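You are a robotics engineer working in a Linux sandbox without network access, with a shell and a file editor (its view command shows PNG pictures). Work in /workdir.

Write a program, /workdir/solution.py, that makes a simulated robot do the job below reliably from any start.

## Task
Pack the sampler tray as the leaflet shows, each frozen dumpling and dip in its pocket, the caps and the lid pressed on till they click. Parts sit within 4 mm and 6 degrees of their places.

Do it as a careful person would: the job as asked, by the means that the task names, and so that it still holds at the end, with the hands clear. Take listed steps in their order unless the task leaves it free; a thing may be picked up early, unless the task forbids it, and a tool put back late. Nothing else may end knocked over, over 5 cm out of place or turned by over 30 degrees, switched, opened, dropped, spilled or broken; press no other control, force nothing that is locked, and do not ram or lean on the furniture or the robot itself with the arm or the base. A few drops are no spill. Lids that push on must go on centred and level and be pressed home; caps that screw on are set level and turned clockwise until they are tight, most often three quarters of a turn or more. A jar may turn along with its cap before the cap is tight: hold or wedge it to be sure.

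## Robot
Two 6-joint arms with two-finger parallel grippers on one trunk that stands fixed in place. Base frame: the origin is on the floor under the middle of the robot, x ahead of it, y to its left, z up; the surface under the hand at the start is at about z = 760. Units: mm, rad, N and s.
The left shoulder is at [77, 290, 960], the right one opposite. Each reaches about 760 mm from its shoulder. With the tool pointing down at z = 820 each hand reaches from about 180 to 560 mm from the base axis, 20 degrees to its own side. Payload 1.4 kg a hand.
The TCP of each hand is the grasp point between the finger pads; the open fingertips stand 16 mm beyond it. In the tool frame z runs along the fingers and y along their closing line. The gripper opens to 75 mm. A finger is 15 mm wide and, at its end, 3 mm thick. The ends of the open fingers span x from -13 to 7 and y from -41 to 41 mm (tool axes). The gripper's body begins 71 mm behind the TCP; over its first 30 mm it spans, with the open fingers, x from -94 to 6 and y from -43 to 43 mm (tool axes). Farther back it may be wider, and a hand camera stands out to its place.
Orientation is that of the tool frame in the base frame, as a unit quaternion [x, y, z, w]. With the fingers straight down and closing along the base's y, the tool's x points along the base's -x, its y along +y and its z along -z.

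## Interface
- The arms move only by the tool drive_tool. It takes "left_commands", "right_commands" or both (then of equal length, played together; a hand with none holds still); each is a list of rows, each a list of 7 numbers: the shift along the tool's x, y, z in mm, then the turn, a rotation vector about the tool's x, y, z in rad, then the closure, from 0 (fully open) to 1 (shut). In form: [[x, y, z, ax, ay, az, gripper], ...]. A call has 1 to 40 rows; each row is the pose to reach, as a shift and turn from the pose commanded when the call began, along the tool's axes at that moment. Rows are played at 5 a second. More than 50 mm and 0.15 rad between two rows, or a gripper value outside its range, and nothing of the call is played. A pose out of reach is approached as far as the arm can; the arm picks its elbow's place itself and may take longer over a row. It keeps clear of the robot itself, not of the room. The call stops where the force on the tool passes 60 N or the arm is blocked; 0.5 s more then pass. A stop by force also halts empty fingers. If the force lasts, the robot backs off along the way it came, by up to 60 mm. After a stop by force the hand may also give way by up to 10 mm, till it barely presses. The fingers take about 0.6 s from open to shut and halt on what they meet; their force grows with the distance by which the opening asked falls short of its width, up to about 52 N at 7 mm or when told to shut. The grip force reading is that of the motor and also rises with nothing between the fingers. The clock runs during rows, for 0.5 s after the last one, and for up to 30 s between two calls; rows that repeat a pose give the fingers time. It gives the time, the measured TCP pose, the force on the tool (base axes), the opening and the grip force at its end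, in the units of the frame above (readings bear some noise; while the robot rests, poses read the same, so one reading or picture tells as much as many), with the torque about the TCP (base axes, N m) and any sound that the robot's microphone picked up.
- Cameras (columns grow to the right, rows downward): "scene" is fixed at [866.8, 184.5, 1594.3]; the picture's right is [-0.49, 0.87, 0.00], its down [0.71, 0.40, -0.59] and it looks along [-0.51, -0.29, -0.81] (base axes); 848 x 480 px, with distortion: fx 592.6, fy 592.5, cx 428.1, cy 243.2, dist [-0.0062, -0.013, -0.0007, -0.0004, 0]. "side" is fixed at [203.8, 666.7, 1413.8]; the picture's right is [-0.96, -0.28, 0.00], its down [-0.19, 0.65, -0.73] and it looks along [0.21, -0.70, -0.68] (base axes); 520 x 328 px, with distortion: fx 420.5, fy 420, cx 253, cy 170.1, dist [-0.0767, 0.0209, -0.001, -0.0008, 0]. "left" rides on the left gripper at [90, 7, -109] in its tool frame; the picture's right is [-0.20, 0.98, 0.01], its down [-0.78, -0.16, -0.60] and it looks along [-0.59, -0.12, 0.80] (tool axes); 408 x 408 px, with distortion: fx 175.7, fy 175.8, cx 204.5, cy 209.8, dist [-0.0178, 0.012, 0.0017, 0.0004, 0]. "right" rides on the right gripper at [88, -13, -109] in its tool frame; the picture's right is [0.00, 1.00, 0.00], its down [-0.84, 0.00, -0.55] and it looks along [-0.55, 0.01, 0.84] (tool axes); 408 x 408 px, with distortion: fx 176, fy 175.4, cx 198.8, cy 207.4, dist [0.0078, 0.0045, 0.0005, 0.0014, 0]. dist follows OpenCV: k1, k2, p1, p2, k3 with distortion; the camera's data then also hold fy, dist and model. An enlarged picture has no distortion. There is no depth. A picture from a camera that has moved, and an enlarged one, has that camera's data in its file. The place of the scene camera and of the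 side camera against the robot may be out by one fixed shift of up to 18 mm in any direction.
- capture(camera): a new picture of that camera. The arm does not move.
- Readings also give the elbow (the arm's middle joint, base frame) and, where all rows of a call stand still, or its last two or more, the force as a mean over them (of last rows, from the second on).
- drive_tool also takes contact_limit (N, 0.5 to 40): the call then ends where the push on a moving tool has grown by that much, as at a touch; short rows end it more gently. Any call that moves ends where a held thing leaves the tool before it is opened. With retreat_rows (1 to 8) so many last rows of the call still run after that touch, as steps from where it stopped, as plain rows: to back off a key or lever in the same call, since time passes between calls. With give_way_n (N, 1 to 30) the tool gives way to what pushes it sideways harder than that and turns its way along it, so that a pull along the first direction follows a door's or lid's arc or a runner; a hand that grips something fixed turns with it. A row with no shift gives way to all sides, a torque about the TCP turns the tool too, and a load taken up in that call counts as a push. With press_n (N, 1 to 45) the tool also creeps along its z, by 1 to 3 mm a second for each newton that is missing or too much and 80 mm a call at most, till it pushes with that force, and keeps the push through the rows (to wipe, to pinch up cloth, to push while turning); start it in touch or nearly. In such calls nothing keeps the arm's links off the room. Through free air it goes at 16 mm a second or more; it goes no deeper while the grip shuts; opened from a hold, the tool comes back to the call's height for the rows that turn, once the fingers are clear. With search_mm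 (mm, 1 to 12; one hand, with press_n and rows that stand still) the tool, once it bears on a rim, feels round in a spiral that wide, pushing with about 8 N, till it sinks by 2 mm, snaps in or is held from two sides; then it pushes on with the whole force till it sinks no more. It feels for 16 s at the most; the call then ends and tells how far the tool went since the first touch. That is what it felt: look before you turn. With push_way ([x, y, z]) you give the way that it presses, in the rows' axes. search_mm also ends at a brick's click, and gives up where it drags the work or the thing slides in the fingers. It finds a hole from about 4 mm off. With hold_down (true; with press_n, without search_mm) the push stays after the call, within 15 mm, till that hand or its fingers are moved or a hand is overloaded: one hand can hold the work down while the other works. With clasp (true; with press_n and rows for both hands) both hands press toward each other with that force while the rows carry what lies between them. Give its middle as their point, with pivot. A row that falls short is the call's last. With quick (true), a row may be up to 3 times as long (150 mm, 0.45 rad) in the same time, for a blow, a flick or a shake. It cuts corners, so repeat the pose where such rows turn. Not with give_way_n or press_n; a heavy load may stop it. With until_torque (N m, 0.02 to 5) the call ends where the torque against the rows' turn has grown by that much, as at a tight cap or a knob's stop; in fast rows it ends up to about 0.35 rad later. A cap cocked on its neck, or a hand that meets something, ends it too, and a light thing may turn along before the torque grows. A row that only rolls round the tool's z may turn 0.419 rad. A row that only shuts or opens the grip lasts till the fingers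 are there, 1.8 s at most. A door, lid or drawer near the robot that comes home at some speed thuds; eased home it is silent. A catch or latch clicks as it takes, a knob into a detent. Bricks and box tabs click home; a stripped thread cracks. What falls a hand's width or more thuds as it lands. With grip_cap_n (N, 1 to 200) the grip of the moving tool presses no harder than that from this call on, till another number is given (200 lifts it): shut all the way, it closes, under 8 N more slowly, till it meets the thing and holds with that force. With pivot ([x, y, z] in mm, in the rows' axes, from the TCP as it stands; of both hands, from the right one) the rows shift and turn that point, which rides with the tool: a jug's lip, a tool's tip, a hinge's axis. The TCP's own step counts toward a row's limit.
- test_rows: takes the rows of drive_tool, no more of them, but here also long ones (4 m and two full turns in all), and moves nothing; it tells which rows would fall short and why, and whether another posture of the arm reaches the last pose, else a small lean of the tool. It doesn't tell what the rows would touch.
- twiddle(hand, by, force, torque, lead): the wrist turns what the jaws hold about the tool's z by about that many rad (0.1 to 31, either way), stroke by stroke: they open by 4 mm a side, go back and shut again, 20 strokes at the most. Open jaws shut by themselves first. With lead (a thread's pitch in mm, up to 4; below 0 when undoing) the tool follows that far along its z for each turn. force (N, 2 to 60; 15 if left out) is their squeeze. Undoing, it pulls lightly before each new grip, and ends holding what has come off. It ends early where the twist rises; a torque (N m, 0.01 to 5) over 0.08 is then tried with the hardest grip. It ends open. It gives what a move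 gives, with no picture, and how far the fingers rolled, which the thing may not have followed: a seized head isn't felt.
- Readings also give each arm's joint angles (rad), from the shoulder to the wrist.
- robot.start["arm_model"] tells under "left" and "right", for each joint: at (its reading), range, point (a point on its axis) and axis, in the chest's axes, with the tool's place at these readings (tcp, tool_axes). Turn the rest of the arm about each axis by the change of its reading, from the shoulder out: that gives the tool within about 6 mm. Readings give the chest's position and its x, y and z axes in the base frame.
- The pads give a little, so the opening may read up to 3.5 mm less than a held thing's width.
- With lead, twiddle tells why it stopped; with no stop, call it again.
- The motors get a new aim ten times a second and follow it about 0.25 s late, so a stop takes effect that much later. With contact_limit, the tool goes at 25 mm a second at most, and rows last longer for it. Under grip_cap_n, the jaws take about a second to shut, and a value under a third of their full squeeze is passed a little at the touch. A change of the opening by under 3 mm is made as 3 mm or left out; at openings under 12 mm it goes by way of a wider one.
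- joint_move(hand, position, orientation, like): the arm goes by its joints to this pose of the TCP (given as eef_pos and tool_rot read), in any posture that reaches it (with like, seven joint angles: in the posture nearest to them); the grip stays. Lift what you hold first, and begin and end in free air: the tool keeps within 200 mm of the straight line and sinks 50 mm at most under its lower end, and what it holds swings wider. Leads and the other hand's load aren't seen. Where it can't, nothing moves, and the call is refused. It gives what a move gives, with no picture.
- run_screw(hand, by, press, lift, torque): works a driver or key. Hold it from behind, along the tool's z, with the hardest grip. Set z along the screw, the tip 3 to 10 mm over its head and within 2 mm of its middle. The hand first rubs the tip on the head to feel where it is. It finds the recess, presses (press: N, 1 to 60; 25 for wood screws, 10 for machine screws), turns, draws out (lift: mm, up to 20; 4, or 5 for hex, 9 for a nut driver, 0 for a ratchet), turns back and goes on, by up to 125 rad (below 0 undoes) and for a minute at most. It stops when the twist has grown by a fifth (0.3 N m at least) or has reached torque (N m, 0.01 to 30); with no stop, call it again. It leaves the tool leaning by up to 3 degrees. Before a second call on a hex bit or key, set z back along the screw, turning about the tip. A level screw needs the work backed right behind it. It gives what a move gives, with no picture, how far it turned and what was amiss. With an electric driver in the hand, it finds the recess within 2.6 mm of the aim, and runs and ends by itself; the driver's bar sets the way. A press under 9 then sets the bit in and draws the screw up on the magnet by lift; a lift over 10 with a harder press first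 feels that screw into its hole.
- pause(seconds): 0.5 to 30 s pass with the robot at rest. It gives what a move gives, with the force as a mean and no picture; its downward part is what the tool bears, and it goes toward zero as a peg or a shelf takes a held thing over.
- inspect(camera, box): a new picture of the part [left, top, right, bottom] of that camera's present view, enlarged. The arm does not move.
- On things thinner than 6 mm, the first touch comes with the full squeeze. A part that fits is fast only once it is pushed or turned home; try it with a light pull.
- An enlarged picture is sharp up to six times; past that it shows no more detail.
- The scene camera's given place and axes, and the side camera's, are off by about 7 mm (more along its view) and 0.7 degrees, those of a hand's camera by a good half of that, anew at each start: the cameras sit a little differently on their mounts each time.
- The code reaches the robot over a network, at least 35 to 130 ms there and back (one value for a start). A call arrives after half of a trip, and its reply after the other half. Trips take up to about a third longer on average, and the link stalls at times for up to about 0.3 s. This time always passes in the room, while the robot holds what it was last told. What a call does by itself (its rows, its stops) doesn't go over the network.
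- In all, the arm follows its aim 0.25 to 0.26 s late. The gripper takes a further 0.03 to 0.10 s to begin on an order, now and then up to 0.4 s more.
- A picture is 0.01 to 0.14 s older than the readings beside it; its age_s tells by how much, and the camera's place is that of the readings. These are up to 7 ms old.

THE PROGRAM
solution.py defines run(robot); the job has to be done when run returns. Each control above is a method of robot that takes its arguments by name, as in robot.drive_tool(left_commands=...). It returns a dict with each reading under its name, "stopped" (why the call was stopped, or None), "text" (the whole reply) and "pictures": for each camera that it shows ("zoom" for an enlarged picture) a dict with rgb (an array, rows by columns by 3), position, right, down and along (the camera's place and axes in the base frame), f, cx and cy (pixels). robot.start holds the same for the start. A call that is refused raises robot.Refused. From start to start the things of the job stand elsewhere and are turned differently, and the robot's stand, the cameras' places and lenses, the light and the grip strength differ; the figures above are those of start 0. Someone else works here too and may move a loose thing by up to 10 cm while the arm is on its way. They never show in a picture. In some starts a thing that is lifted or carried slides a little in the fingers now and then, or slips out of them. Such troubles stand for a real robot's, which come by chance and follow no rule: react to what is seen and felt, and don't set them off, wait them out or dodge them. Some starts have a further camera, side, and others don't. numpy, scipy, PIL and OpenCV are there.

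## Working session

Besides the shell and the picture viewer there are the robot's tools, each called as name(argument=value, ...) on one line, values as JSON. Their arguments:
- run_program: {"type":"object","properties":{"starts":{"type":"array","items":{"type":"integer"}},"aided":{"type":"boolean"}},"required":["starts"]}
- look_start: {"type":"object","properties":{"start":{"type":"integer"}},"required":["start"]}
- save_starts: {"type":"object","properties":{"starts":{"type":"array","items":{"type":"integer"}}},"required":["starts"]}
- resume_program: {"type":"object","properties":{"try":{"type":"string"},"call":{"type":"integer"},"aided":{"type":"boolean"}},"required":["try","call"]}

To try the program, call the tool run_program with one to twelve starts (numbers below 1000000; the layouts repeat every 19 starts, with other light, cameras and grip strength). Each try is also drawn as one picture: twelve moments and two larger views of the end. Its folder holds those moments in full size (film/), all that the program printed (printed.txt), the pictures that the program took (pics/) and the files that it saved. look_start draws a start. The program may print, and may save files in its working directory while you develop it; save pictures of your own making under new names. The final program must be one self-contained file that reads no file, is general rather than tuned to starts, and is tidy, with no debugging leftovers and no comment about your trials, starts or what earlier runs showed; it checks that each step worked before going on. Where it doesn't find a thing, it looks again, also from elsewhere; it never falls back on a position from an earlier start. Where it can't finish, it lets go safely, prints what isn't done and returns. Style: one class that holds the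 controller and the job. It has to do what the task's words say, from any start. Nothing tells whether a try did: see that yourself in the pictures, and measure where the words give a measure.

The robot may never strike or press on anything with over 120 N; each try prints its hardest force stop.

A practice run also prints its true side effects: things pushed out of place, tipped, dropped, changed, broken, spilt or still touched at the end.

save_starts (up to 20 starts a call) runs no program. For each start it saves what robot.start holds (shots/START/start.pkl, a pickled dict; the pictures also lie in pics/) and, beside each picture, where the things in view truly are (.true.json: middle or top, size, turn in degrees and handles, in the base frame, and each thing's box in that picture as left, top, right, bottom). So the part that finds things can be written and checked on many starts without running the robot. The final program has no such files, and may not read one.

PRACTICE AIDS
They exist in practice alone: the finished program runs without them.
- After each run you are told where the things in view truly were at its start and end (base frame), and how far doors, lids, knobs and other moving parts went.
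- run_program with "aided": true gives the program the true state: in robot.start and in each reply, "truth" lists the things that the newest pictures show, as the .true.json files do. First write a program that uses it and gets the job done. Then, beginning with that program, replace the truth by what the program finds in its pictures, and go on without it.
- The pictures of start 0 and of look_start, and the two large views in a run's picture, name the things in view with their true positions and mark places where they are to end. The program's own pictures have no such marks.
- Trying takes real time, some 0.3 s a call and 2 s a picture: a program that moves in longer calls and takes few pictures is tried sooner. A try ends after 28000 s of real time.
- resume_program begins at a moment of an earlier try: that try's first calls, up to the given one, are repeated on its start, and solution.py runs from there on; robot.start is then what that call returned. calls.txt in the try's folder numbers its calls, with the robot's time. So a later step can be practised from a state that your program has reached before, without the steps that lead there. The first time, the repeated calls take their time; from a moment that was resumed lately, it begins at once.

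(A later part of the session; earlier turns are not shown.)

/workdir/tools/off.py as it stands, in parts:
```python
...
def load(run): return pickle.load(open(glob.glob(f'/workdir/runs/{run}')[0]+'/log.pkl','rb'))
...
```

```bash
cd /workdir && cat src/f_job.py dev/spy.py dev/full.py tools/off.py tools/ed.py
```

```text
    # Handling

    def close_up(self, hand, part, pose, margin):
        return self.look(hand, carry(pose, part.kind.cloud * self.scale), margin)

    def forget(self, thing):
        """Give up what is known of a part's place, so that it is looked for anew."""
        self.things = [other for other in self.things if other is not thing]
        self.last_seen = thing.pose[:3, 3]

    def confirm(self, hand, thing, needed):
        """Look whether a part still lies about where it did, and note its place."""
        fit = self.refind(self.close_up(hand, thing, thing.pose, 45), thing, thing.pose)
        if fit.support < needed:
            self.forget(thing)
            return False
        thing.pose = shift(*fit.pose[:3, 3]) @ turn(2, heading(fit.pose))
        return True

    def pick_up(self, move):
        """Grip a part and lift it; False if it isn't in the fingers then."""
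        hand, thing, grasp = move.hand, move.thing, move.grasp
        arm, kind = self.arms[hand], thing.kind
        thing.pose = thing.pose @ move.take
        for gap in np.minimum(grasp.width + np.array([20, 16, 13, 10]), 75):
            if self.room(carry(thing.pose @ grasp.tool, hand_points(gap)[0]), self.solids(thing)).min() > 2:
                break
        arm.closure, top = 1 - gap / 75, kind.size[2] - kind.low + 4
        self.travel(hand, self.raised(hand, thing.pose @ grasp.tool, top + 35))
        for height, tolerance in ((top, (2, 3, 3, 3)), (0, (1.3, 1, 2, 1.5))):
            if not self.confirm(hand, thing, 0.6):
                return False
            tool = self.raised(hand, thing.pose @ grasp.tool, height)
            self.slide(hand, tool)
            if not self.settle(hand, tool, tolerance):
                return False
        if not self.confirm(hand, thing, LIKELY):
            return False
        if np.linalg.norm(step_between(self.true_tool(hand), thing.pose @ grasp.tool)[:3]) > 4:
            return False
        self.set_fingers(hand, 0, grip_cap_n=kind.squeeze)
        hold = np.linalg.solve(self.true_tool(hand), thing.pose)
        self.note("gripped", arm.gap, grasp.width, step_between(np.linalg.inv(grasp.tool), hold))
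        if abs(arm.gap + 1 - grasp.width) > 4:
            self.set_fingers(hand, gap)
            return False
        arm.load, arm.hold, arm.width, arm.source = thing, hold, grasp.width, thing.pose
        self.rise(hand)
        if self.feel_load(hand):
            self.measure_load(hand, self.close_up(hand, thing, thing.pose, 45))
        return bool(arm.load)

    def feel_load(self, hand):
        """Whether the part is still in the fingers; if not, it counts as lost here."""
        arm = self.arms[hand]
        if arm.gap < arm.width - 6 or "left the tool" in str(self.reply.get("stopped")):
            self.note("lost", arm.gap)
            self.forget(arm.load)
            arm.load = None
        return bool(arm.load)

    def measure_load(self, hand, view):
        """Note how the part sits in the fingers."""
        arm = self.arms[hand]
        tool = view.eye @ np.linalg.inv(self.true_mount(hand, self.state))
        fit = self.measure(view, arm.load, tool @ arm.hold, (2, 1.5, 0.4, 1, 1, 2))
        if fit.support < SURE:
            slid = self.refind(view, arm.load, tool @ arm.hold, (6, 2, 4, 3, 10, 4))
            fit = slid if slid.support > fit.support + 0.15 else fit
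        if fit.support > LIKELY:
            arm.hold = np.linalg.solve(tool, fit.pose)
            arm.load.pose = self.true_tool(hand) @ arm.hold

    def watch_tray(self, view):
        """Renew the tray's place from a close view; False if it isn't where it was."""
        self.loosen_tray(0.7)
        return self.sight_tray(view)

    def above(self, hand, seat, height):
        """The tool's pose that has the held part this high over a seat."""
        return self.raised(hand, seat @ np.linalg.inv(self.arms[hand].hold), height)

    def lower(self, hand, seat, tolerance):
        """Let the held part sink from just above a seat; True if it goes all the way."""
        arm = self.arms[hand]
        kind = arm.load.kind
        if not self.settle(hand, self.above(hand, seat, kind.sink + 3), tolerance):
            return False
        for depth in (0, 2, 5):
            self.slide(hand, shift(z=-depth) @ seat @ np.linalg.inv(arm.hold), 4, learn=0)
            miss = step_between(seat, arm.load.pose)
            self.note("lower", depth, miss / (1, 1, 1, DEG, DEG, DEG), self.reply[hand + "_wrist_force"], arm.gap)
            if miss[2] < 1.2:
                break
        return miss[2] < 0.65 * kind.sink and np.linalg.norm(miss[:2]) < 2.2

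    def let_go(self, hand):
        arm = self.arms[hand]
        thing, arm.load = arm.load, None
        thing.pose = shift(*thing.pose[:3, 3]) @ turn(2, heading(thing.pose))
        self.set_fingers(hand, min(arm.width + 12, 75))
        self.rise(hand)

    def lay_aside(self, hand, spot):
        """Set the held part down on a free spot."""
        self.travel(hand, self.above(hand, spot, 50))
        if self.feel_load(hand):
            self.slide(hand, self.above(hand, spot, 10))
            self.lower(hand, shift(z=-1.5) @ spot, (3, 3, 3, 3))
            self.let_go(hand)

    def bring(self, move):
        """Take the held part into its slot, with an eye on it and on the tray; False if it doesn't get there."""
        hand, thing = move.hand, move.thing
        height, doubtful = 50, True
        for _ in range(8):
            seat = self.seat(move.slot) @ move.put
            if not np.isfinite(self.readings_for(hand, self.above(hand, seat, 50))).all():
                break
            (self.travel if height == 50 else self.slide)(hand, self.above(hand, seat, height))
            if not self.feel_load(hand):
                break
            view = self.close_up(hand, thing, thing.pose, 85)
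            if not self.watch_tray(view) and doubtful:
                self.rise(hand)
                self.find_tray(hand, 50)
                height, doubtful = 50, np.linalg.norm((self.seat(move.slot) - seat)[:2, 3]) > 5
                continue
            self.measure_load(hand, view)
            seat = self.seat(move.slot) @ move.put
            if height < 50 and self.lower(hand, seat, (0.6, 1.5, 2, 0.25 if thing.kind is LID else 1.5)):
                return self.feel_load(hand)
            height = thing.kind.sink + 4 if np.linalg.norm((thing.pose - seat)[:2, 3]) < 8 else 50
        return False

    def check_slot(self, view, slot):
        """Measure the part in a slot; True if it lies there well within the tolerance."""
        seat = self.seat(slot)
        fit = self.refind(view, slot, seat, (4, 4, 0.5, 1, 1, 8))
        miss = step_between(seat, fit.pose)
        self.note("check", slot.colour, slot.kind.name, round(fit.support, 2), miss / (1, 1, 1, DEG, DEG, DEG))
        good = fit.support > LIKELY and np.linalg.norm(miss[:2]) < 3 and abs(miss[5]) < 4 * DEG
        slot.lies = np.linalg.solve(self.tray_pose(), fit.pose) if good else None
        self.last_seen = seat[:3, 3]
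        return good

    def fill(self, slot):
        """Move a part toward a slot; False on a setback."""
        move = self.plan(slot)
        hand, clicks = move.hand, self.clicks
        self.spy_move(move)
        if not self.pick_up(move):
            return False
        if not move.slot:
            self.lay_aside(hand, move.spot @ move.put)
            return True
        if not self.bring(move):
            return False
        self.let_go(hand)
        self.forget(move.thing)
        slot.lies, slot.clicked = np.linalg.solve(self.tray_pose(), move.thing.pose), self.clicks > clicks
        view = self.close_up(hand, slot, self.seat(slot), 85)
        self.watch_tray(view)
        return slot.clicked or self.check_slot(view, slot)

    def press(self, slot):
        """Push a cap or the lid down at its middle with the shut fingertips; True if it clicks."""
        def aim(force):
            wrench = np.r_[-force * tool[2, :3], 0, 0, 0]
            q = self.readings_for(hand, shift(z=-0.25 * force) @ tool)
            return link_poses(hand, q + wrench @ arm_jacobian(hand, q) / JOINT_STIFFNESS)[-1]

        top = carry(self.tray_pose() @ slot.lies, (0, 0, slot.kind.size[2] * self.scale))
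        yaws, pitches = np.array(list(product(range(-90, 91, 10), range(8, 45, 4)))).T * DEG
        tools = hand_pose(top, yaws, pitches) @ shift(-4.5, 0, -16)
        costs = {hand: self.strain(hand, tools, 0, None) + 2 * pitches ** 2 + self.readings_for(hand, tools)[:, 5] ** 2
                 for hand in SIDE}
        hand = min(SIDE, key=lambda hand: np.nanmin(np.r_[costs[hand], np.inf]))
        tool, clicks = tools[np.nanargmin(costs[hand])], self.clicks
        self.travel(hand, self.raised(hand, tool, 25))
        self.set_fingers(hand, 0, grip_cap_n=20)
        self.slide(hand, shift(z=5) @ tool)
        self.settle(hand, shift(z=5) @ tool, (1, 1.5, 2, 3))
        self.slide(hand, shift(z=-2) @ tool, learn=0)
        for force in range(6, 49, 6):
            moved = self.play(hand, [aim(force - 3), aim(force), aim(force)])
            slot.clicked = self.clicks > clicks
            self.note("press", force, self.true_tool(hand)[:3, 3] - tool[:3, 3], self.reply[hand + "_wrist_force"], slot.clicked)
            if slot.clicked or not moved:
                break
        if moved:
            self.play(hand, [aim(less) for less in np.linspace(force, 0, 6)[1:]])
        self.slide(hand, self.raised(hand, tool, 25), learn=0)
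        self.set_fingers(hand, 75)
        view = self.close_up(hand, slot, self.seat(slot), 85)
        self.watch_tray(view)
        if not slot.clicked and self.check_slot(view, slot) and self.setbacks % 2:
            slot.lies = None
        return slot.clicked

    def withdraw(self):
        """Put back what a hand still holds and lift the hand clear."""
        arm = self.arms[self.busy]
        self.rise(self.busy)
        if arm.load:
            self.lay_aside(self.busy, arm.source)

    # The job

    def sight_fingers(self, hand):
        """Measure where the fingertips are against the hand's camera, before a background that shows them."""
        shifts = ARM_STATE[hand].start + np.arange(18, 21)
        for y, pitch in product((130, 280), (0.85, 0.25, 0.55)):
            self.travel(hand, hand_pose((360, y * SIDE[hand], 1000), 0, pitch))
            tool = self.true_tool(hand)
            view = self.look(hand, carry(tool, np.vstack(FINGERS)), 14)
            fit = self.fit_fingers(view, tool)
            self.spy_fit("fingers", view, line_outline(FINGERS), fit, tool)
            if fit.support > 0.85:
                self.state[shifts] += step_between(fit.pose, tool)[:3]
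                self.spread[shifts, shifts] = np.array([0.3, 0.2, 0.4]) ** 2
                return

    def find_tray(self, hand, doubt):
        """Find the tray from above, near its last place or else anywhere."""
        self.loosen_tray(doubt)
        for y, yaw in product((130, 0, 250), (0, -0.5, 0.5)):
            self.travel(hand, hand_pose((320, y * SIDE[hand], 1010), yaw * SIDE[hand], 0.25))
            if doubt < 100 and self.sight_tray(self.look(hand, self.tray_points(), 40)):
                return
            if self.search_tray(self.look(hand, corners((350, 680), (-450, 250), [self.table]))):
                return
        raise RuntimeError("the sampler tray was not found")

    def calibrate_arm(self, hand):
        """Look at the tray from all round till the arm's errors are known."""
        good = 0
        for _ in range(16):
            eye = self.state[:3] + self.random.uniform((-260, -70, 140), (-60, 280, 270)) * (1, SIDE[hand], 1)
            good += self.sight_tray(self.face(hand, self.tray_points(), eye + (0, 0, 60 * (good < 2)), 15, ease=-10))
            if good == 8:
                return
        raise RuntimeError(f"the {hand} arm could not be calibrated")

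    def prepare(self):
        """Calibrate both arms, read the leaflet and find all parts."""
        self.sight_fingers("left")
        self.sight_fingers("right")
        self.find_tray("right", 300)
        self.find_tray("left", 0)
        self.find_leaflet("left")
        self.calibrate_arm("left")
        self.read_leaflet("left")
        self.calibrate_arm("right")
        self.survey(self.state[:3] - (80, 0, 0), 3)
        self.last_seen = np.median([self.state[:3]] + [thing.pose[:3, 3] for thing in self.things], axis=0)
        self.search()
        self.worktop = Delaunay(np.vstack([self.body_of(thing.kind, thing.pose) for thing in self.things])[:, :2])
        self.steel = Delaunay(np.vstack([self.body_of(DUMPLING, thing.pose @ np.diag([0.6, 0.6, 0, 1]))
                                         for thing in self.things if thing.kind is DUMPLING])[:, :2])

    def check_filling(self):
        """Look the packed parts over from above; those that don't lie well count as loose again."""
        hand = "right" if self.state[1] < 0 else "left"
        self.loosen_tray(2)
        if not self.sight_tray(self.face(hand, self.tray_points(), self.state[:3] + (-60, 0, 240))):
            self.find_tray(hand, 50)
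            return False
        packed = [slot for slot in self.slots if slot.lies is not None and slot.kind is not LID]
        uppermost = {tuple(slot.place[:2]): slot for slot in packed}.values()
        return all([self.check_slot(self.close_up(hand, slot, self.seat(slot), 25), slot) for slot in uppermost if not slot.clicked])

    def advance(self, slot):
        """Take one step toward having a slot filled and, if it has to click, pressed home; False on a setback."""
        if slot.lies is not None:
            return self.press(slot)
        self.search()
        if (slot.kind is LID or self.setbacks == 3) and not self.check_filling():
            return False
        return self.fill(slot)

    def undone(self):
        return [slot for slot in self.slots if slot.lies is None or (slot.kind.name in ("cap", "lid") and not slot.clicked)]

    def work(self):
        """Go through the leaflet's steps in their order."""
        for _ in range(50):
            undone = self.undone()
            if not undone or self.setbacks > PATIENCE:
                return
            if not self.advance(undone[0]):
                self.setbacks += 1
                self.withdraw()
            elif len(self.undone()) < len(undone):
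                self.setbacks = 0

    def pack(self):
        """Do the whole job, or as much of it as can be done."""
        try:
            self.prepare()
            self.work()
        except (RuntimeError, self.robot.Refused) as trouble:
            print("Stopped:", trouble)
        self.withdraw()
        self.park(self.busy)
        for slot in self.undone():
            print(f"Not done: {slot.colour} {slot.kind.name}")

import pickle, traceback, sys
PATIENCE=3
np.set_printoptions(precision=2,suppress=True,linewidth=200)
class Spy:
    def __init__(s,robot): s.r=robot;s.start=robot.start;s.Refused=robot.Refused;s.log=[];s.snaps={};s.tag=None;s.truth=robot.start.get('truth');s.out=open('notes.txt','w');s.last=robot.start
    def note(s,*a): print('%.0f #%d'%(s.last['time_s'],len(s.log)),*a,file=s.out,flush=True)
    def __getattr__(s,name):
        def call(**kw):
            r=getattr(s.r,name)(**kw)
            if 'truth' in r: s.truth=r['truth']
            if name in('inspect','capture'): s.log.append(dict(kind='pic',c=kw['camera'],pic=list(r['pictures'].values())[0],tag=s.tag,truth=r.get('truth'),state=s.P.state.copy()))
            else:
                s.last=r;s.log.append(dict(kind='move',kw=kw,r={k:v for k,v in r.items() if k not in('pictures','truth')}))
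                odd=[l for l in r['text'].split('\n') if not l.startswith(('time_s','chest','left_','right_','left joints','right joints'))]
                if odd or r['stopped']: s.note('TEXT',r['stopped'],odd,[k for k in r if not k.startswith(('time_s','chest','left','right','text','stopped','truth','pictures'))])
            return r
        return call
    def save(s): pickle.dump(dict(log=s.log,start=s.start,snaps=s.snaps),open('log.pkl','wb'))
def dbg_img(v): return np.ascontiguousarray(((v.rgb[...,::-1]/255)**.8*255).astype(np.uint8))
def dbg_over(im,v,outline,pose,col=(0,0,255)):
    _,px,n=Packer.draw(v,outline,pose)
    for a,b in zip(np.clip(px,-999,9999),n): cv2.line(im,tuple(np.int32(a*16)),tuple(np.int32((a+1.5*b)*16)),col,1,cv2.LINE_AA,4)
    return im
def st(a,b): return step_between(a,b)/[1,1,1,DEG,DEG,DEG]
def resumed(robot,run,call,cls=None):
    L=pickle.load(open(f'/workdir/runs/{run}/log.pkl','rb'));S=Spy(robot);S.start=L['start'];P=S.P=(cls or Packer)(S)
    for e in L['log'][:call]:
        if e['kind']=='pic': P.state=e['state'];continue
        for h in SIDE:
            if h+'_commands' in e['kw']: a=P.arms[h];r=e['kw'][h+'_commands'][-1];a.aim=a.aim@nudge(r[:6]);a.closure=r[6]
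        P.take_readings(e['r'])
    return S,P,L

class Dev(Packer):
    def note(s,*a): s.robot.note(*a)
    def truth(s,part,pose):
        nm={'dumpling':part.colour+' dumpling','pot':part.colour+' dip','cap':'pot cap','lid':'sampler lid'}[part.kind.name]
        T=[t for t in s.robot.truth or [] if 'tilt' in t]
        for t in T:
            if 'black' in t['name']: s.tt=t
        L=[t for t in T if nm in t['name']]
        if not L or not hasattr(s,'tt'): return ''
        tp=lambda t:np.r_[np.array(t['centre'][:2])-s.tt['centre'][:2]+s.state[:2],s.table+t['foot_top_z'][0]-s.tt['foot_top_z'][0]]
        t=min(L,key=lambda t:np.linalg.norm(tp(t)-pose[:3,3]))
        return 'fit-true %s yaw %.0f tilt %s'%((pose[:3,3]-tp(t)).round(1),((heading(pose)/DEG-t['yaw']+90)%180-90)*(part.kind.turns==2),t['tilt'])
    def spy_fit(s,tag,view,outline,fit,start,extra=''):
        cv2.imwrite('v%04d_%s.jpg'%(len(s.robot.log),tag),dbg_over(dbg_img(view),view,outline,fit.pose))
        s.note('   ',tag,'sup %.2f shown %.2f sur %.1f'%(fit.support,fit.shown,fit.surprise),st(start,fit.pose).round(1),extra)
    def develop(s,c,p):
        v=super().develop(c,p);s.robot.log[-1].update(eye=v.eye,clear=np.packbits(v.clear>.5),fits=[]);v.n=len(s.robot.log)-1;return v
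    def keep(s,who,view,part,pose,fit):
        s.robot.log[view.n]['fits'].append(dict(who=who,kind=part.kind.name,colour=part.colour,start=pose,pose=fit.pose,support=fit.support,score=getattr(fit,'score',0)))
        if who!='gather' or fit.support+fit.score>1.25: s.spy_fit(who+'_'+part.colour+part.kind.name,view,s.outline_of(part.kind),fit,pose,'sc %.2f '%getattr(fit,'score',0)+s.truth(part,fit.pose))
    def refind(s,view,part,pose,*a):
        f=super().refind(view,part,pose,*a);s.keep(sys._getframe(1).f_code.co_name,view,part,pose,f);return f
    def measure(s,view,part,pose,*a):
        f=super().measure(view,part,pose,*a);who=sys._getframe(1).f_code.co_name
        if who=='measure_load': s.keep('held',view,part,pose,f)
        return f
    def settle(s,hand,tool,*a):
        n=len(s.robot.log);r=super().settle(hand,tool,*a);s.note('    settle',len(s.robot.log)-n,st(tool,s.true_tool(hand)).round(1),'' if r else 'FAR');return r
    def snapshot(s):
        s.robot.snaps[len(s.robot.log)]=pickle.dumps({k:v for k,v in vars(s).items() if k not in('robot','lenses','reply')})
    def advance(s,slot): s.snapshot();s.robot.save();s.note('STEP',s.slots.index(slot) if 0 else [x is slot for x in s.slots].index(True),slot.colour,slot.kind.name);r=super().advance(slot);r or s.note('SETBACK');return r
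    def spy_move(s,m):
        e=Rotation.from_matrix((m.grasp.tool@FINGERS_DOWN)[:3,:3]).as_euler('ZXY',degrees=True)
        s.note('MOVE',m.hand,m.thing.pose[:3,3].round(),'yaw %.0f lean %.0f pitch %.0f cost %.1f'%(e[0],e[1],-e[2],m.cost),'to slot' if m.slot else 'RELAY %s'%m.spot[:3,3].round())
def restored(robot,run,call):
    L=pickle.load(open(f'/workdir/runs/{run}/log.pkl','rb'));S=Spy(robot);S.start=L['start'];P=S.P=Dev(S);vars(P).update(pickle.loads(L['snaps'][call]))
    for t in P.things+P.slots: t.kind={k.name:k for k in(DUMPLING,POT,CAP,LID)}[t.kind.name]
    S.log=L['log'][:call];S.snaps={k:v for k,v in L['snaps'].items() if k<=call};P.take_readings([e for e in S.log if e['kind']=='move'][-1]['r'])
    return S,P
def run(robot):
    S=Spy(robot);P=S.P=Dev(S)
    try: P.pack()
    except Exception: S.note(traceback.format_exc());print('crashed',traceback.format_exc()[-300:])
    finally: P.snapshot();S.save()
import sys,glob,pickle,time,os
os.environ['OMP_NUM_THREADS']='1';os.environ['OPENBLAS_NUM_THREADS']='1'
sys.path[:0]=['/workdir/tools']
from mont import mont
for f in sorted(glob.glob('/workdir/src/[a-y]_*.py')): SRC=globals().get('SRC','')+open(f).read()
open('/tmp/cat%d.py'%os.getpid(),'w').write(SRC)
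exec(compile(SRC,'/tmp/cat%d.py'%os.getpid(),'exec'))
cv2.setNumThreads(1)
np.set_printoptions(precision=2,suppress=True,linewidth=170)
def load(run): return pickle.load(open(glob.glob(f'/workdir/runs/{run}')[0]+'/log.pkl','rb'))
def pics(L,tag=None,c=None): return [e for e in L['log'] if e['kind']=='pic' and tag in(None,e['tag']) and c in(None,e['c'])]
def show(ims,cols,name='a',scale=1,labels=None): cv2.imwrite(f'/workdir/view/{name}.png',mont(ims,cols,scale,labels))
def img(v,g=.7): return np.ascontiguousarray(((v.rgb[...,::-1]/255)**g*255*(.8+.2*v.clear[...,None])).astype(np.uint8))
def over(im,P,v,outline,pose,col=(0,0,255)):
    _,px,n=P.draw(v,outline,pose)
    for a,b in zip(np.clip(px,-999,9999),n): cv2.line(im,tuple(np.int32(a*16)),tuple(np.int32((a+1.5*b)*16)),col,1,cv2.LINE_AA,4)
    return im
def replay(L,P):
    for e in L['log']:
        if e['kind']=='move': P.take_readings(e['r'])
        else: yield e,P.develop(e['c'],e['pic'])
def calibrated(run,tags=None):
    """Packer with final calibration, views with eyes refined on the tray, truth mapped into its frame."""
    L=load('006_start'+run);P=Packer(SimpleNamespace(start=L['start']));P.state,P.spread=pickle.load(open(f'/workdir/runs/006_start{run}/state.pkl','rb'));V=[]
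    for e,v in replay(L,P):
        if tags and e['tag'] not in tags: continue
        v.tag=e['tag'];v.c=e['c'];v.good=False
        if v.hand:
            f=P.align(v,'grey',P.tray_outline,P.tray_pose(),P.tray_spread(v),3)
            if f.support>.7 and f.shown>.3: v.eye=P.tray_pose()@np.linalg.solve(f.pose,v.eye);v.good=True
        V.append(v)
    T=[t for t in L['start']['truth'] if 'tilt' in t];tr=[t for t in T if 'black' in t['name']][0]
    for t in T: t['pose']=shift(*(np.array(t['centre'][:2])-tr['centre'][:2]+P.state[:2]),P.table+t['foot_top_z'][0]-tr['foot_top_z'][0])@turn(2,t['yaw']*DEG)
    return P,V,T
def crop(v,X,size=300,m=1.25):
    px=project(v,X);c=(px.min(0)+px.max(0))/2;r=np.ptp(px,axis=0).max()/2*m;k=size/2/r
    A=np.array([[k,0,size/2-k*c[0]],[0,k,size/2-k*c[1]]])
    return SimpleNamespace(**{**vars(v),'rgb':np.clip(cv2.warpAffine(v.rgb,A,(size,size),flags=cv2.INTER_CUBIC),0,255),'clear':cv2.warpAffine(v.clear,A,(size,size)),'f':v.f*k,'centre':A@[*v.centre,1],'guides':{}})
RUNS='20 22 24 26 27 28 29 31 32 34 37'.split()
def cached(r):
    s,V,T=pickle.load(open(f'/tmp/views{r}.pkl','rb'));P=Packer.__new__(Packer);P.state=s;P.random=np.random.default_rng(0);P.things=[]
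    return P,[SimpleNamespace(**{**v,**{k:np.float32(v[k]) for k in('rgb','tints','clear')}}) for v in V],T
def grey(g,k): return cv2.cvtColor(np.uint8(np.clip(128+(g-np.median(g))*k,0,255)),cv2.COLOR_GRAY2BGR)
KINDS={k.name:k for k in(DUMPLING,POT,CAP,LID)}
def views(run,want=None):
    L=load(run);P=Packer(SimpleNamespace(start=L['start']));P.note=lambda*a:0;P.spy_fit=lambda*a:0;P.L=L
    for n,e in enumerate(L['log']):
        if e['kind']=='move': P.take_readings(e['r']) if 'left_eef_pos' in e['r'] else 0
        elif want is None or want(n+1,e): P.state=e['state'];v=P.develop(e['c'],e['pic']);v.eye=e['eye'].copy();v.n=n+1;yield P,e,v
def sub(f,a,b,n=1):
    f=f if '/' in f else '/workdir/src/'+f
    s=open(f).read();assert s.count(a)>=1,(f,a);assert n==0 or s.count(a)==1,('many',f,a);open(f,'w').write(s.replace(a,b))
def between(f,a,z,b):
    f=f if '/' in f else '/workdir/src/'+f
    s=open(f).read();i=s.index(a);j=s.index(z,i+1) if z else len(s);open(f,'w').write(s[:i]+b+s[j:])
```

```bash
cd /workdir; tail -30 runs/014_start48/notes.txt | cut -c1-260
```

```text
  File "solution.py", line 1391, in prepare
    self.search()
    ~~~~~~~~~~~^^
  File "solution.py", line 832, in search
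    self.survey(self.last_seen + self.random.uniform(-20, 20, 3), width)
    ~~~~~~~~~~~^^^^^^^^^^^^^^^^^^^^^^^^^^^^^^^^^^^^^^^^^^^^^^^^^^^^^^^^^
  File "solution.py", line 825, in survey
    view = self.face(hand, field, place + (-70, 0, 200 + 45 * width))
  File "solution.py", line 1029, in face
    self.travel(hand, tool)
    ~~~~~~~~~~~^^^^^^^^^^^^
  File "solution.py", line 1003, in travel
    self.follow(hand, [self.readings_for(hand, pose) for pose in route] + [goal])
    ~~~~~~~~~~~^^^^^^^^^^^^^^^^^^^^^^^^^^^^^^^^^^^^^^^^^^^^^^^^^^^^^^^^^^^^^^^^^^
  File "solution.py", line 921, in follow
    if not self.play(hand, [link_poses(hand, q)[-1] for q in aims + aims[-1:]]):
           ~~~~~~~~~^^^^^^^^^^^^^^^^^^^^^^^^^^^^^^^^^^^^^^^^^^^^^^^^^^^^^^^^^^^
  File "solution.py", line 903, in play
    step = step_between(start, aim)
  File "solution.py", line 90, in step_between
    return np.r_[move[:3, 3], Rotation.from_matrix(move[:3, :3]).as_rotvec()]
                              ~~~~~~~~~~~~~~~~~~~~^^^^^^^^^^^^^^
  File "scipy/spatial/transform/_rotation.pyx", line 1159, in scipy.spatial.transform._rotation.Rotation.from_matrix
    u, s, vh = gufunc(a, signature=signature)
               ~~~~~~^^^^^^^^^^^^^^^^^^^^^^^^
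    raise LinAlgError("SVD did not converge")
numpy.linalg.LinAlgError: SVD did not converge
```

```bash
cd /workdir && grep -v "^  \|^Trace" runs/014_start48/notes.txt | cut -c1-230 | tail -90 | grep -v "tray sup" | tail -60
```

```text
133 #82     locate_whitedumpling sup 0.90 shown 1.00 sur 0.6 [-0.4 -0.6 -0.8 -0.  -0.1  3.7] sc 0.96 fit-true [-2.9  0.6 -0.8] yaw -0 tilt 0
133 #82     gather_whitedumpling sup 1.00 shown 1.00 sur 1.2 [ 1.1 -0.2 -3.7 -0.  -0.  -0.1] sc 1.06 fit-true [-1.9 -0.9 -3.7] yaw -0 tilt 0
135 #84     locate_whitedumpling sup 0.80 shown 1.00 sur 1.4 [ 2.2 -0.1 -4.1  0.   0.  -0.7] sc 0.69 fit-true [-1.7  0.2 -4.1] yaw -1 tilt 0
138 #86     locate_whitedumpling sup 0.93 shown 1.00 sur 0.7 [ 1.7 -1.2 -1.8 -0.  -0.  -0.4] sc 0.87 fit-true [-0.8 -0.5 -1.8] yaw -0 tilt 0
138 #86     gather_whitedumpling sup 0.73 shown 1.00 sur 0.7 [ 1.8  1.  -1.8 -0.   0.  -2.1] sc 1.02 fit-true [-2.4 -1.  -1.8] yaw -1 tilt 0
141 #88     locate_whitedumpling sup 0.57 shown 1.00 sur 0.8 [ 2.9  0.9  2.2 -0.   0.   6.2] sc 0.74 fit-true [-1.5 -0.3  2.2] yaw 7 tilt 0
141 #88     gather_greendumpling sup 0.92 shown 1.00 sur 0.5 [-3.1  0.5  1.   0.  -0.   2.1] sc 0.80 fit-true [-2.5 -2.   1. ] yaw 0 tilt 0
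144 #90     locate_greendumpling sup 1.00 shown 1.00 sur 0.3 [-0.1 -1.6 -0.4 -0.   0.   1.8] sc 0.79 fit-true [-2.8  1.6 -0.4] yaw -0 tilt 0
146 #92     locate_greendumpling sup 1.00 shown 1.00 sur 0.6 [-2.1 -1.5  1.5 -0.   0.   2. ] sc 0.76 fit-true [-1.7 -0.   1.5] yaw -0 tilt 0
146 #92     gather_greendumpling sup 0.95 shown 1.00 sur 0.3 [-0.8 -1.5  0.4  0.   0.  -1.8] sc 0.80 fit-true [-3.3 -0.5  0.4] yaw 0 tilt 0
148 #94     locate_greendumpling sup 0.98 shown 1.00 sur 0.3 [ 1.8  1.4  0.2 -0.   0.  -2. ] sc 0.76 fit-true [-2.4  3.3  0.2] yaw -0 tilt 0
151 #96     locate_greendumpling sup 1.00 shown 1.00 sur 0.4 [ 1.1 -1.6  0.7  0.   0.  -2. ] sc 0.76 fit-true [-1.5  0.3  0.7] yaw -0 tilt 0
151 #96     gather_greendumpling sup 0.82 shown 0.85 sur 0.2 [ 0.4  0.3  0.5 -0.   0.   2.4] sc 0.67 fit-true [-3.1 -1.   0.5] yaw 1 tilt 0
154 #98     locate_greendumpling sup 0.97 shown 1.00 sur 0.3 [-0.4 -2.4 -0.3  0.  -0.   0.8] sc 0.77 fit-true [-1.8  1.5 -0.3] yaw -0 tilt 0
156 #100     locate_greendumpling sup 1.00 shown 1.00 sur 0.5 [-0.3 -1.4  0.7 -0.1 -0.1  0.7] sc 0.77 fit-true [-2.1  0.5  0.7] yaw -0 tilt 0
156 #100     gather_purpledumpling sup 0.98 shown 1.00 sur 0.9 [-1.9 -1.1  2.5  0.  -0.  -0.6] sc 0.85 fit-true [-1.7 -1.5  2.5] yaw 0 tilt 0
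158 #102     locate_purpledumpling sup 1.00 shown 1.00 sur 0.3 [ 1.2 -1.4  0.2 -0.   0.  -0.8] sc 0.82 fit-true [-3.5  1.2  0.2] yaw 0 tilt 0
161 #104     locate_purpledumpling sup 1.00 shown 1.00 sur 0.5 [-1.3 -1.2  1.3 -0.   0.  -0.8] sc 0.79 fit-true [-2.  -0.9  1.3] yaw 0 tilt 0
161 #104     gather_purpledumpling sup 0.82 shown 1.00 sur 0.6 [1.2 0.6 1.4 0.  0.  3.1] sc 0.83 fit-true [-1.4  0.7  1.4] yaw 1 tilt 0
163 #106     locate_purpledumpling sup 1.00 shown 1.00 sur 0.3 [ 0.8 -0.3  0.1 -0.  -0.1  2.7] sc 0.79 fit-true [-0.8  1.6  0.1] yaw 1 tilt 0
165 #108     locate_purpledumpling sup 1.00 shown 1.00 sur 0.5 [ 1.5  2.   0.6 -0.1 -0.1  2.5] sc 0.76 fit-true [-2.  -0.6  0.6] yaw 0 tilt 0
165 #108     gather_purpledumpling sup 0.90 shown 1.00 sur 0.4 [-0.4  0.9  1.   0.   0.   3.2] sc 0.83 fit-true [-2.2 -0.2  1. ] yaw -1 tilt 0
168 #110     locate_purpledumpling sup 1.00 shown 1.00 sur 0.4 [-0.1  1.8  0.4 -0.   0.   4. ] sc 0.79 fit-true [-2.5  0.7  0.4] yaw -0 tilt 0
170 #112     locate_purpledumpling sup 0.98 shown 1.00 sur 0.3 [-0.   1.2  0.   0.   0.   4.1] sc 0.76 fit-true [-2.1  0.2  0. ] yaw 0 tilt 0
179 #117     gather_whitedumpling sup 0.73 shown 1.00 sur 0.2 [13.4  0.2  0.5 -0.  -0.  14.8] sc 0.53 fit-true [-201.  -417.     0.5] yaw 15 tilt 0
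182 #119     locate_whitedumpling sup 0.55 shown 1.00 sur 1.1 [ 2.3  0.1  3.1  0.   0.  -1.2] sc 0.27 fit-true [-202.9 -428.1    3.1] yaw -1 tilt 0
211 #138     gather_redpot sup 0.75 shown 1.00 sur 0.3 [-1.5 -1.6 -0.2  0.  -0.   0. ] sc 0.79 fit-true [-1.7  2.6 -0.2] yaw 0 tilt 0
214 #140     locate_redpot sup 0.97 shown 1.00 sur 0.8 [-1.4 -1.8  1.3  0.1 -0.2 -0. ] sc 0.66 fit-true [-1.6  2.4  1.3] yaw 0 tilt 0
216 #142     locate_redpot sup 0.68 shown 1.00 sur 2.7 [ 1.4 -2.3 -7.5  0.2  0.1 -0. ] sc 0.66 fit-true [ 1.2  1.9 -7.5] yaw 0 tilt 0
222 #146     gather_whitedumpling sup 1.00 shown 1.00 sur 1.4 [-0.1  1.3 -4.2  0.  -0.  -0.3] sc 1.06 fit-true [-1.3  1.6 -4.2] yaw -0 tilt 0
222 #146     gather_whitedumpling sup 1.00 shown 1.00 sur 1.1 [ 1.3  1.1 -3.3 -0.   0.   4.2] sc 1.07 fit-true [-1.2  1.7 -3.3] yaw 0 tilt 0
222 #146     gather_whitedumpling sup 0.67 shown 1.00 sur 0.9 [ 0.   0.9 -2.5 -0.   0.  -1.9] sc 0.92 fit-true [-1.4  1.2 -2.5] yaw -1 tilt 0
225 #148     locate_whitedumpling sup 0.70 shown 1.00 sur 0.4 [0.7 1.3 0.8 0.  0.  2.2] sc 0.75 fit-true [-1.2  1.9  0.8] yaw 3 tilt 0
227 #150     locate_whitedumpling sup 0.95 shown 1.00 sur 0.6 [ 1.  -0.4 -1.6  0.  -0.1  0.1] sc 0.98 fit-true [ 0.2  0.8 -1.6] yaw 1 tilt 0
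253 #167 TEXT None ["left hand out of reach, approached as far as the arm can: row 1 (row 1: the arm can't take that pose from this posture; short by 4.0 mm and 0.017 rad)"] []
254 #169 TEXT None ["left hand out of reach, approached as far as the arm can: row 1 (row 1: the arm can't take that pose from this posture; short by 43.0 mm and 0.07 rad)"] []
255 #171 TEXT None ["left hand out of reach, approached as far as the arm can: row 2 (row 2: the arm can't take that pose from this posture; short by 12.0 mm and 0.017 rad)"] []
256 #173 TEXT None ["left hand out of reach, approached as far as the arm can: row 1 (row 1: the arm can't take that pose from this posture; short by 44.0 mm and 0.052 rad)"] []
262 #177     gather_whitecap sup 1.00 shown 1.00 sur 0.3 [-0.4  0.9  0.9  0.  -0.   0. ] sc 1.17 fit-true [-1.4 -3.4  0.9] yaw -0 tilt 0
266 #179     gather_teallid sup 0.96 shown 0.82 sur 0.6 [-4.3  7.   1.8  0.   0.   5.1] sc 0.65 fit-true [-3.9 -4.6  1.8] yaw 1 tilt 0
268 #181     locate_teallid sup 0.88 shown 1.00 sur 0.5 [ 1.4  6.8  1.1  0.  -0.1  7.2] sc 0.78 fit-true [-6.6  0.3  1.1] yaw 3 tilt 0
271 #183     locate_teallid sup 0.88 shown 1.00 sur 0.4 [-2.5  5.2  0.8  0.  -0.   5.3] sc 0.81 fit-true [-3.3 -2.2  0.8] yaw 1 tilt 0
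289 #197 TEXT None ["left hand out of reach, approached as far as the arm can: row 1 (row 1: the arm can't take that pose from this posture; short by 46.0 mm and 0.087 rad)"] []
290 #199 TEXT None ['left hand out of reach, approached as far as the arm can: row 2 (row 2: the arm is stretched; short by 36.0 mm and 0.087 rad)'] []
297 #201 TEXT stopped in row 28 (left hand): the arm was blocked; the commanded pose is now the measured one ['stops so far: 1', 'stopped in row 28 (left hand): the arm was blocked; the commanded pose is now the measured one'] ['s
298 #203 TEXT None ['left hand out of reach, approached as far as the arm can: row 2 (row 2: joint 3 at its end (1 is at the shoulder); short by 29.0 mm and 0.087 rad)', 'stops so far: 1'] ['stops so far']
299 #205 TEXT None ['left hand out of reach, approached as far as the arm can: row 1 (row 1: joint 3 at its end (1 is at the shoulder); short by 10.0 mm and 0.035 rad)', 'stops so far: 1'] ['stops so far']
300 #207 TEXT None ['left hand out of reach, approached as far as the arm can: row 1 (row 1: joint 3 at its end (1 is at the shoulder); short by 19.0 mm and 0.122 rad)', 'stops so far: 1'] ['stops so far']
301 #209 TEXT None ['left hand out of reach, approached as far as the arm can: row 1 (row 1: joint 3 at its end (1 is at the shoulder); short by 18.0 mm and 0.14 rad)', 'stops so far: 1'] ['stops so far']
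302 #211 TEXT None ['left hand out of reach, approached as far as the arm can: row 1 (row 1: joint 3 at its end (1 is at the shoulder); short by 19.0 mm and 0.14 rad)', 'stops so far: 1'] ['stops so far']
303 #213 TEXT None ['left hand out of reach, approached as far as the arm can: row 1 (row 1: joint 3 at its end (1 is at the shoulder); short by 31.0 mm and 0.087 rad)', 'stops so far: 1'] ['stops so far']
304 #215 TEXT None ['left hand out of reach, approached as far as the arm can: row 1 (row 1: joint 3 at its end (1 is at the shoulder); short by 14.0 mm and 0.105 rad)', 'stops so far: 1'] ['stops so far']
305 #217 TEXT None ['left hand out of reach, approached as far as the arm can: row 1 (row 1: joint 3 at its end (1 is at the shoulder); short by 13.0 mm and 0.14 rad)', 'stops so far: 1'] ['stops so far']
306 #219 TEXT None ['left hand out of reach, approached as far as the arm can: row 2 (row 2: joint 3 at its end (1 is at the shoulder); short by 38.0 mm and 0.14 rad)', 'stops so far: 1'] ['stops so far']
307 #221 TEXT None ['left hand out of reach, approached as far as the arm can: row 1 (row 1: joint 3 at its end (1 is at the shoulder); short by 43.0 mm and 0.122 rad)', 'stops so far: 1'] ['stops so far']
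309 #223 TEXT None ['left hand out of reach, approached as far as the arm can: row 2 (row 2: the arm is stretched; short by 23.0 mm and 0.035 rad)', 'stops so far: 1'] ['stops so far']
311 #225 TEXT None ['left hand out of reach, approached as far as the arm can: row 4 (row 4: the arm is stretched; short by 20.0 mm and 0.035 rad)', 'stops so far: 1'] ['stops so far']
311 #226 Traceback (most recent call last):
numpy.linalg.LinAlgError: SVD did not converge
```

```bash
cd /workdir && cat > /tmp/t1.py <<'E'
from tools.off import *
L=load('014_start48')
for n,e in enumerate(L['log']):
    if e['kind']=='move' and 156<n<228:
        r=e['r'];h='left' if 'left_commands' in e['kw'] else 'right'
        print(n+1,h,len(e['kw'][h+'_commands']),np.array(r[h+'_eef_pos']),np.delete(r[h+'_joint angles'],2),np.array(r[h+'_wrist_force']))
for t in L['start']['truth']:
    print(t['name'],t.get('centre'),t.get('yaw'))
E
PYTHONPATH=. python /tmp/t1.py; cat runs/014_start48/printed.txt | head; ls runs/014_start48 | head -5
```

```text
numpy/linalg/_linalg.py:2431: RuntimeWarning: invalid value encountered in det
  r = _umath_linalg.det(a, signature=signature)
crashed ~~^^^^^^^^^^^^^^^^^^^^^^^^
    raise LinAlgError("SVD did not converge")
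numpy.linalg.LinAlgError: SVD did not converge

calls.txt
film
film.png
log.pkl
notes.txtTraceback (most recent call last):
  File "/tmp/t1.py", line 1, in <module>
    from tools.off import *
  File "/workdir/tools/off.py", line 4, in <module>
    from mont import mont
  File "/workdir/tools/mont.py", line 1, in <module>
    import sys, cv2, numpy as np
ModuleNotFoundError: No module named 'cv2'
```

```bash
cd /workdir && sed -i 's/from tools.off import/import sys;sys.path.insert(0,"\/workdir\/tools")\nfrom off import/' /tmp/t1.py && python /tmp/t1.py
```

```text
159 left 10 [ 246.1  582.4 1022.2] [-0.87  0.17  1.48  1.26  1.64 -0.76] [1.8 1.7 1.5]
161 left 8 [ 241.5  732.5 1012.8] [-1.05  0.58  0.98  1.28  1.66 -1.25] [ 0.3 -2.4 -1.8]
163 left 8 [357.  639.2 979. ] [-0.78  0.76  0.78  1.52  1.52 -1.21] [-0.7 -0.8 -0.7]
165 left 10 [ 567.9  572.2 1073.5] [-0.48  0.74  0.61  0.96  1.49 -0.52] [1.6 0.7 0.4]
167 left 11 [ 570.5  574.1 1092.3] [-0.48  0.81  0.43  1.05  1.49 -0.53] [-3.5 -0.9 -1.9]
169 left 22 [ 572.   574.3 1093. ] [-0.48  0.87  0.3   1.12  1.49 -0.53] [-0.3 -0.8 -0.8]
171 left 30 [ 538.3  639.9 1101.4] [-0.62  0.89  0.25  1.12  1.42 -0.58] [ 0.2 -0.3  0.1]
173 left 28 [ 537.9  641.9 1107.2] [-0.62  0.89  0.23  1.12  1.42 -0.58] [ 0.1  0.  -0.4]
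174 right 13 [ 230.3 -139.4  997.3] [ 0.54 -0.11  1.88  1.28  1.41  0.56] [-1.6 -0.5 -1.2]
176 right 9 [ 414.1 -178.6  989. ] [0.17 0.52 1.16 1.46 1.38 0.73] [-3.8  0.1 -2.2]
178 right 14 [ 515.3 -261.2  906.2] [-0.02  0.84  0.93  1.28  1.13 -0.62] [-1.6  0.6  0.6]
180 right 10 [ 544.3 -177.2  856.6] [ 0.35  0.62  1.59  0.35  1.85 -0.06] [ 2.3  0.6 -0.9]
182 right 9 [ 508.2 -252.7  910.1] [ 0.1   0.67  1.2   1.05  1.43 -0.44] [-2.6 -0.1 -0.8]
184 right 7 [ 464.  -309.  1017.4] [ 0.01  0.55  0.95  1.45  1.57 -0.36] [-0.7  0.7 -1.2]
186 right 7 [ 404.  -366.7  980.6] [-0.03  0.45  1.3   1.42  1.74 -0.72] [ 1.3 -0.4  0.8]
188 right 8 [ 229.2 -401.6  993.1] [-0.32 -0.22  1.98  1.31  1.7  -0.51] [1.1 0.6 0.2]
190 right 10 [ 245.6 -618.7 1006.8] [-0.99  0.29  1.37  1.27  1.48 -0.88] [-1.2  2.4 -1.1]
192 right 7 [ 379.3 -606.4  979. ] [-0.64  0.64  1.    1.32  1.72 -0.8 ] [-2.2  1.9 -0.5]
194 right 9 [ 518.2 -516.5  897.2] [-0.4   0.88  0.9   1.06  1.62 -0.26] [-2.5  0.  -0.4]
196 right 12 [ 232.  -449.3 1001.5] [-0.73 -0.22  1.92  1.24  1.41 -0.58] [ 1.1 -0.5  0.8]
197 left 22 [ 540.5  642.6 1108.7] [-0.62  0.9   0.22  1.11  1.42 -0.58] [ 0.5 -0.7 -0.6]
199 left 23 [ 532.6  663.1 1163.1] [-0.68  0.83  0.23  1.    1.33 -0.59] [0.7 1.3 0.3]
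201 left 28 [ 452.9  677.6 1104.3] [-0.99  1.04  0.02  1.31  0.8   0.27] [ 0.1 -0.4 -0.1]
203 left 18 [ 450.5  669.8 1105.3] [-0.99  1.02  0.03  1.35  0.82  0.29] [ 0.6  0.2 -0.2]
205 left 23 [ 434.5  693.8 1115.4] [-1.05  1.02  0.03  1.29  0.77  0.35] [1.4 0.8 3.1]
207 left 32 [ 435.   694.9 1115.2] [-1.05  1.02  0.03  1.29  0.77  0.35] [-0.4  0.   0.3]
209 left 34 [ 435.3  696.6 1110. ] [-1.05  1.02  0.05  1.28  0.77  0.35] [ 0.7 -0.9 -0.1]
211 left 23 [ 434.3  697.9 1112.2] [-1.06  1.03  0.04  1.28  0.77  0.37] [0.2 1.6 1.6]
213 left 18 [ 426.   704.7 1113.5] [-1.08  1.03  0.05  1.27  0.74  0.37] [-0.4  0.6  0.2]
215 left 26 [ 424.9  708.4 1116.1] [-1.09  1.02  0.08  1.24  0.71  0.39] [-0.2  2.   2.8]
217 left 28 [ 424.7  708.6 1118.6] [-1.09  1.03  0.05  1.24  0.71  0.4 ] [ 0.  -1.1 -1. ]
219 left 27 [ 412.5  732.6 1145.1] [-1.15  1.02  0.05  1.11  0.64  0.52] [0.2 2.6 2.3]
221 left 32 [ 412.1  736.4 1139.4] [-1.16  1.01  0.1   1.08  0.64  0.52] [-0.2 -0.8 -1.8]
223 left 34 [ 368.4  786.8 1156.9] [-1.29  1.01  0.2   0.79  0.49  0.63] [ 0.5 -0.5  0.5]
225 left 40 [ 271.2  900.4 1084.7] [-1.5   1.37  0.17 -0.18  0.34  1.31] [-0.2 -1.3  0.2]
black sampler tray [530.0, 81.0, 770.0] -90.0
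frozen white dumpling [425.0, 362.0, 783.0] 64.0
frozen white dumpling [366.0, 312.0, 783.0] 80.0
frozen white dumpling [519.0, 291.0, 783.0] 39.0
frozen green dumpling [404.0, 438.0, 783.0] 132.0
frozen green dumpling [462.0, 419.0, 783.0] -9.0
frozen green dumpling [491.0, 359.0, 783.0] -152.0
frozen purple dumpling [333.0, 397.0, 783.0] -51.0
frozen purple dumpling [464.0, 303.0, 783.0] -146.0
frozen purple dumpling [403.0, 254.0, 783.0] -8.0
red dip pot [317.0, 491.0, 778.0] 179.0
yellow dip pot [336.0, 136.0, 778.0] -50.0
white pot cap [381.0, 18.0, 769.0] -116.0
white pot cap [402.0, -96.0, 769.0] -96.0
clear sampler lid [590.0, -220.0, 795.0] -56.0
frozen dumpling tray [438.0, 352.0, 769.0] -66.0
```

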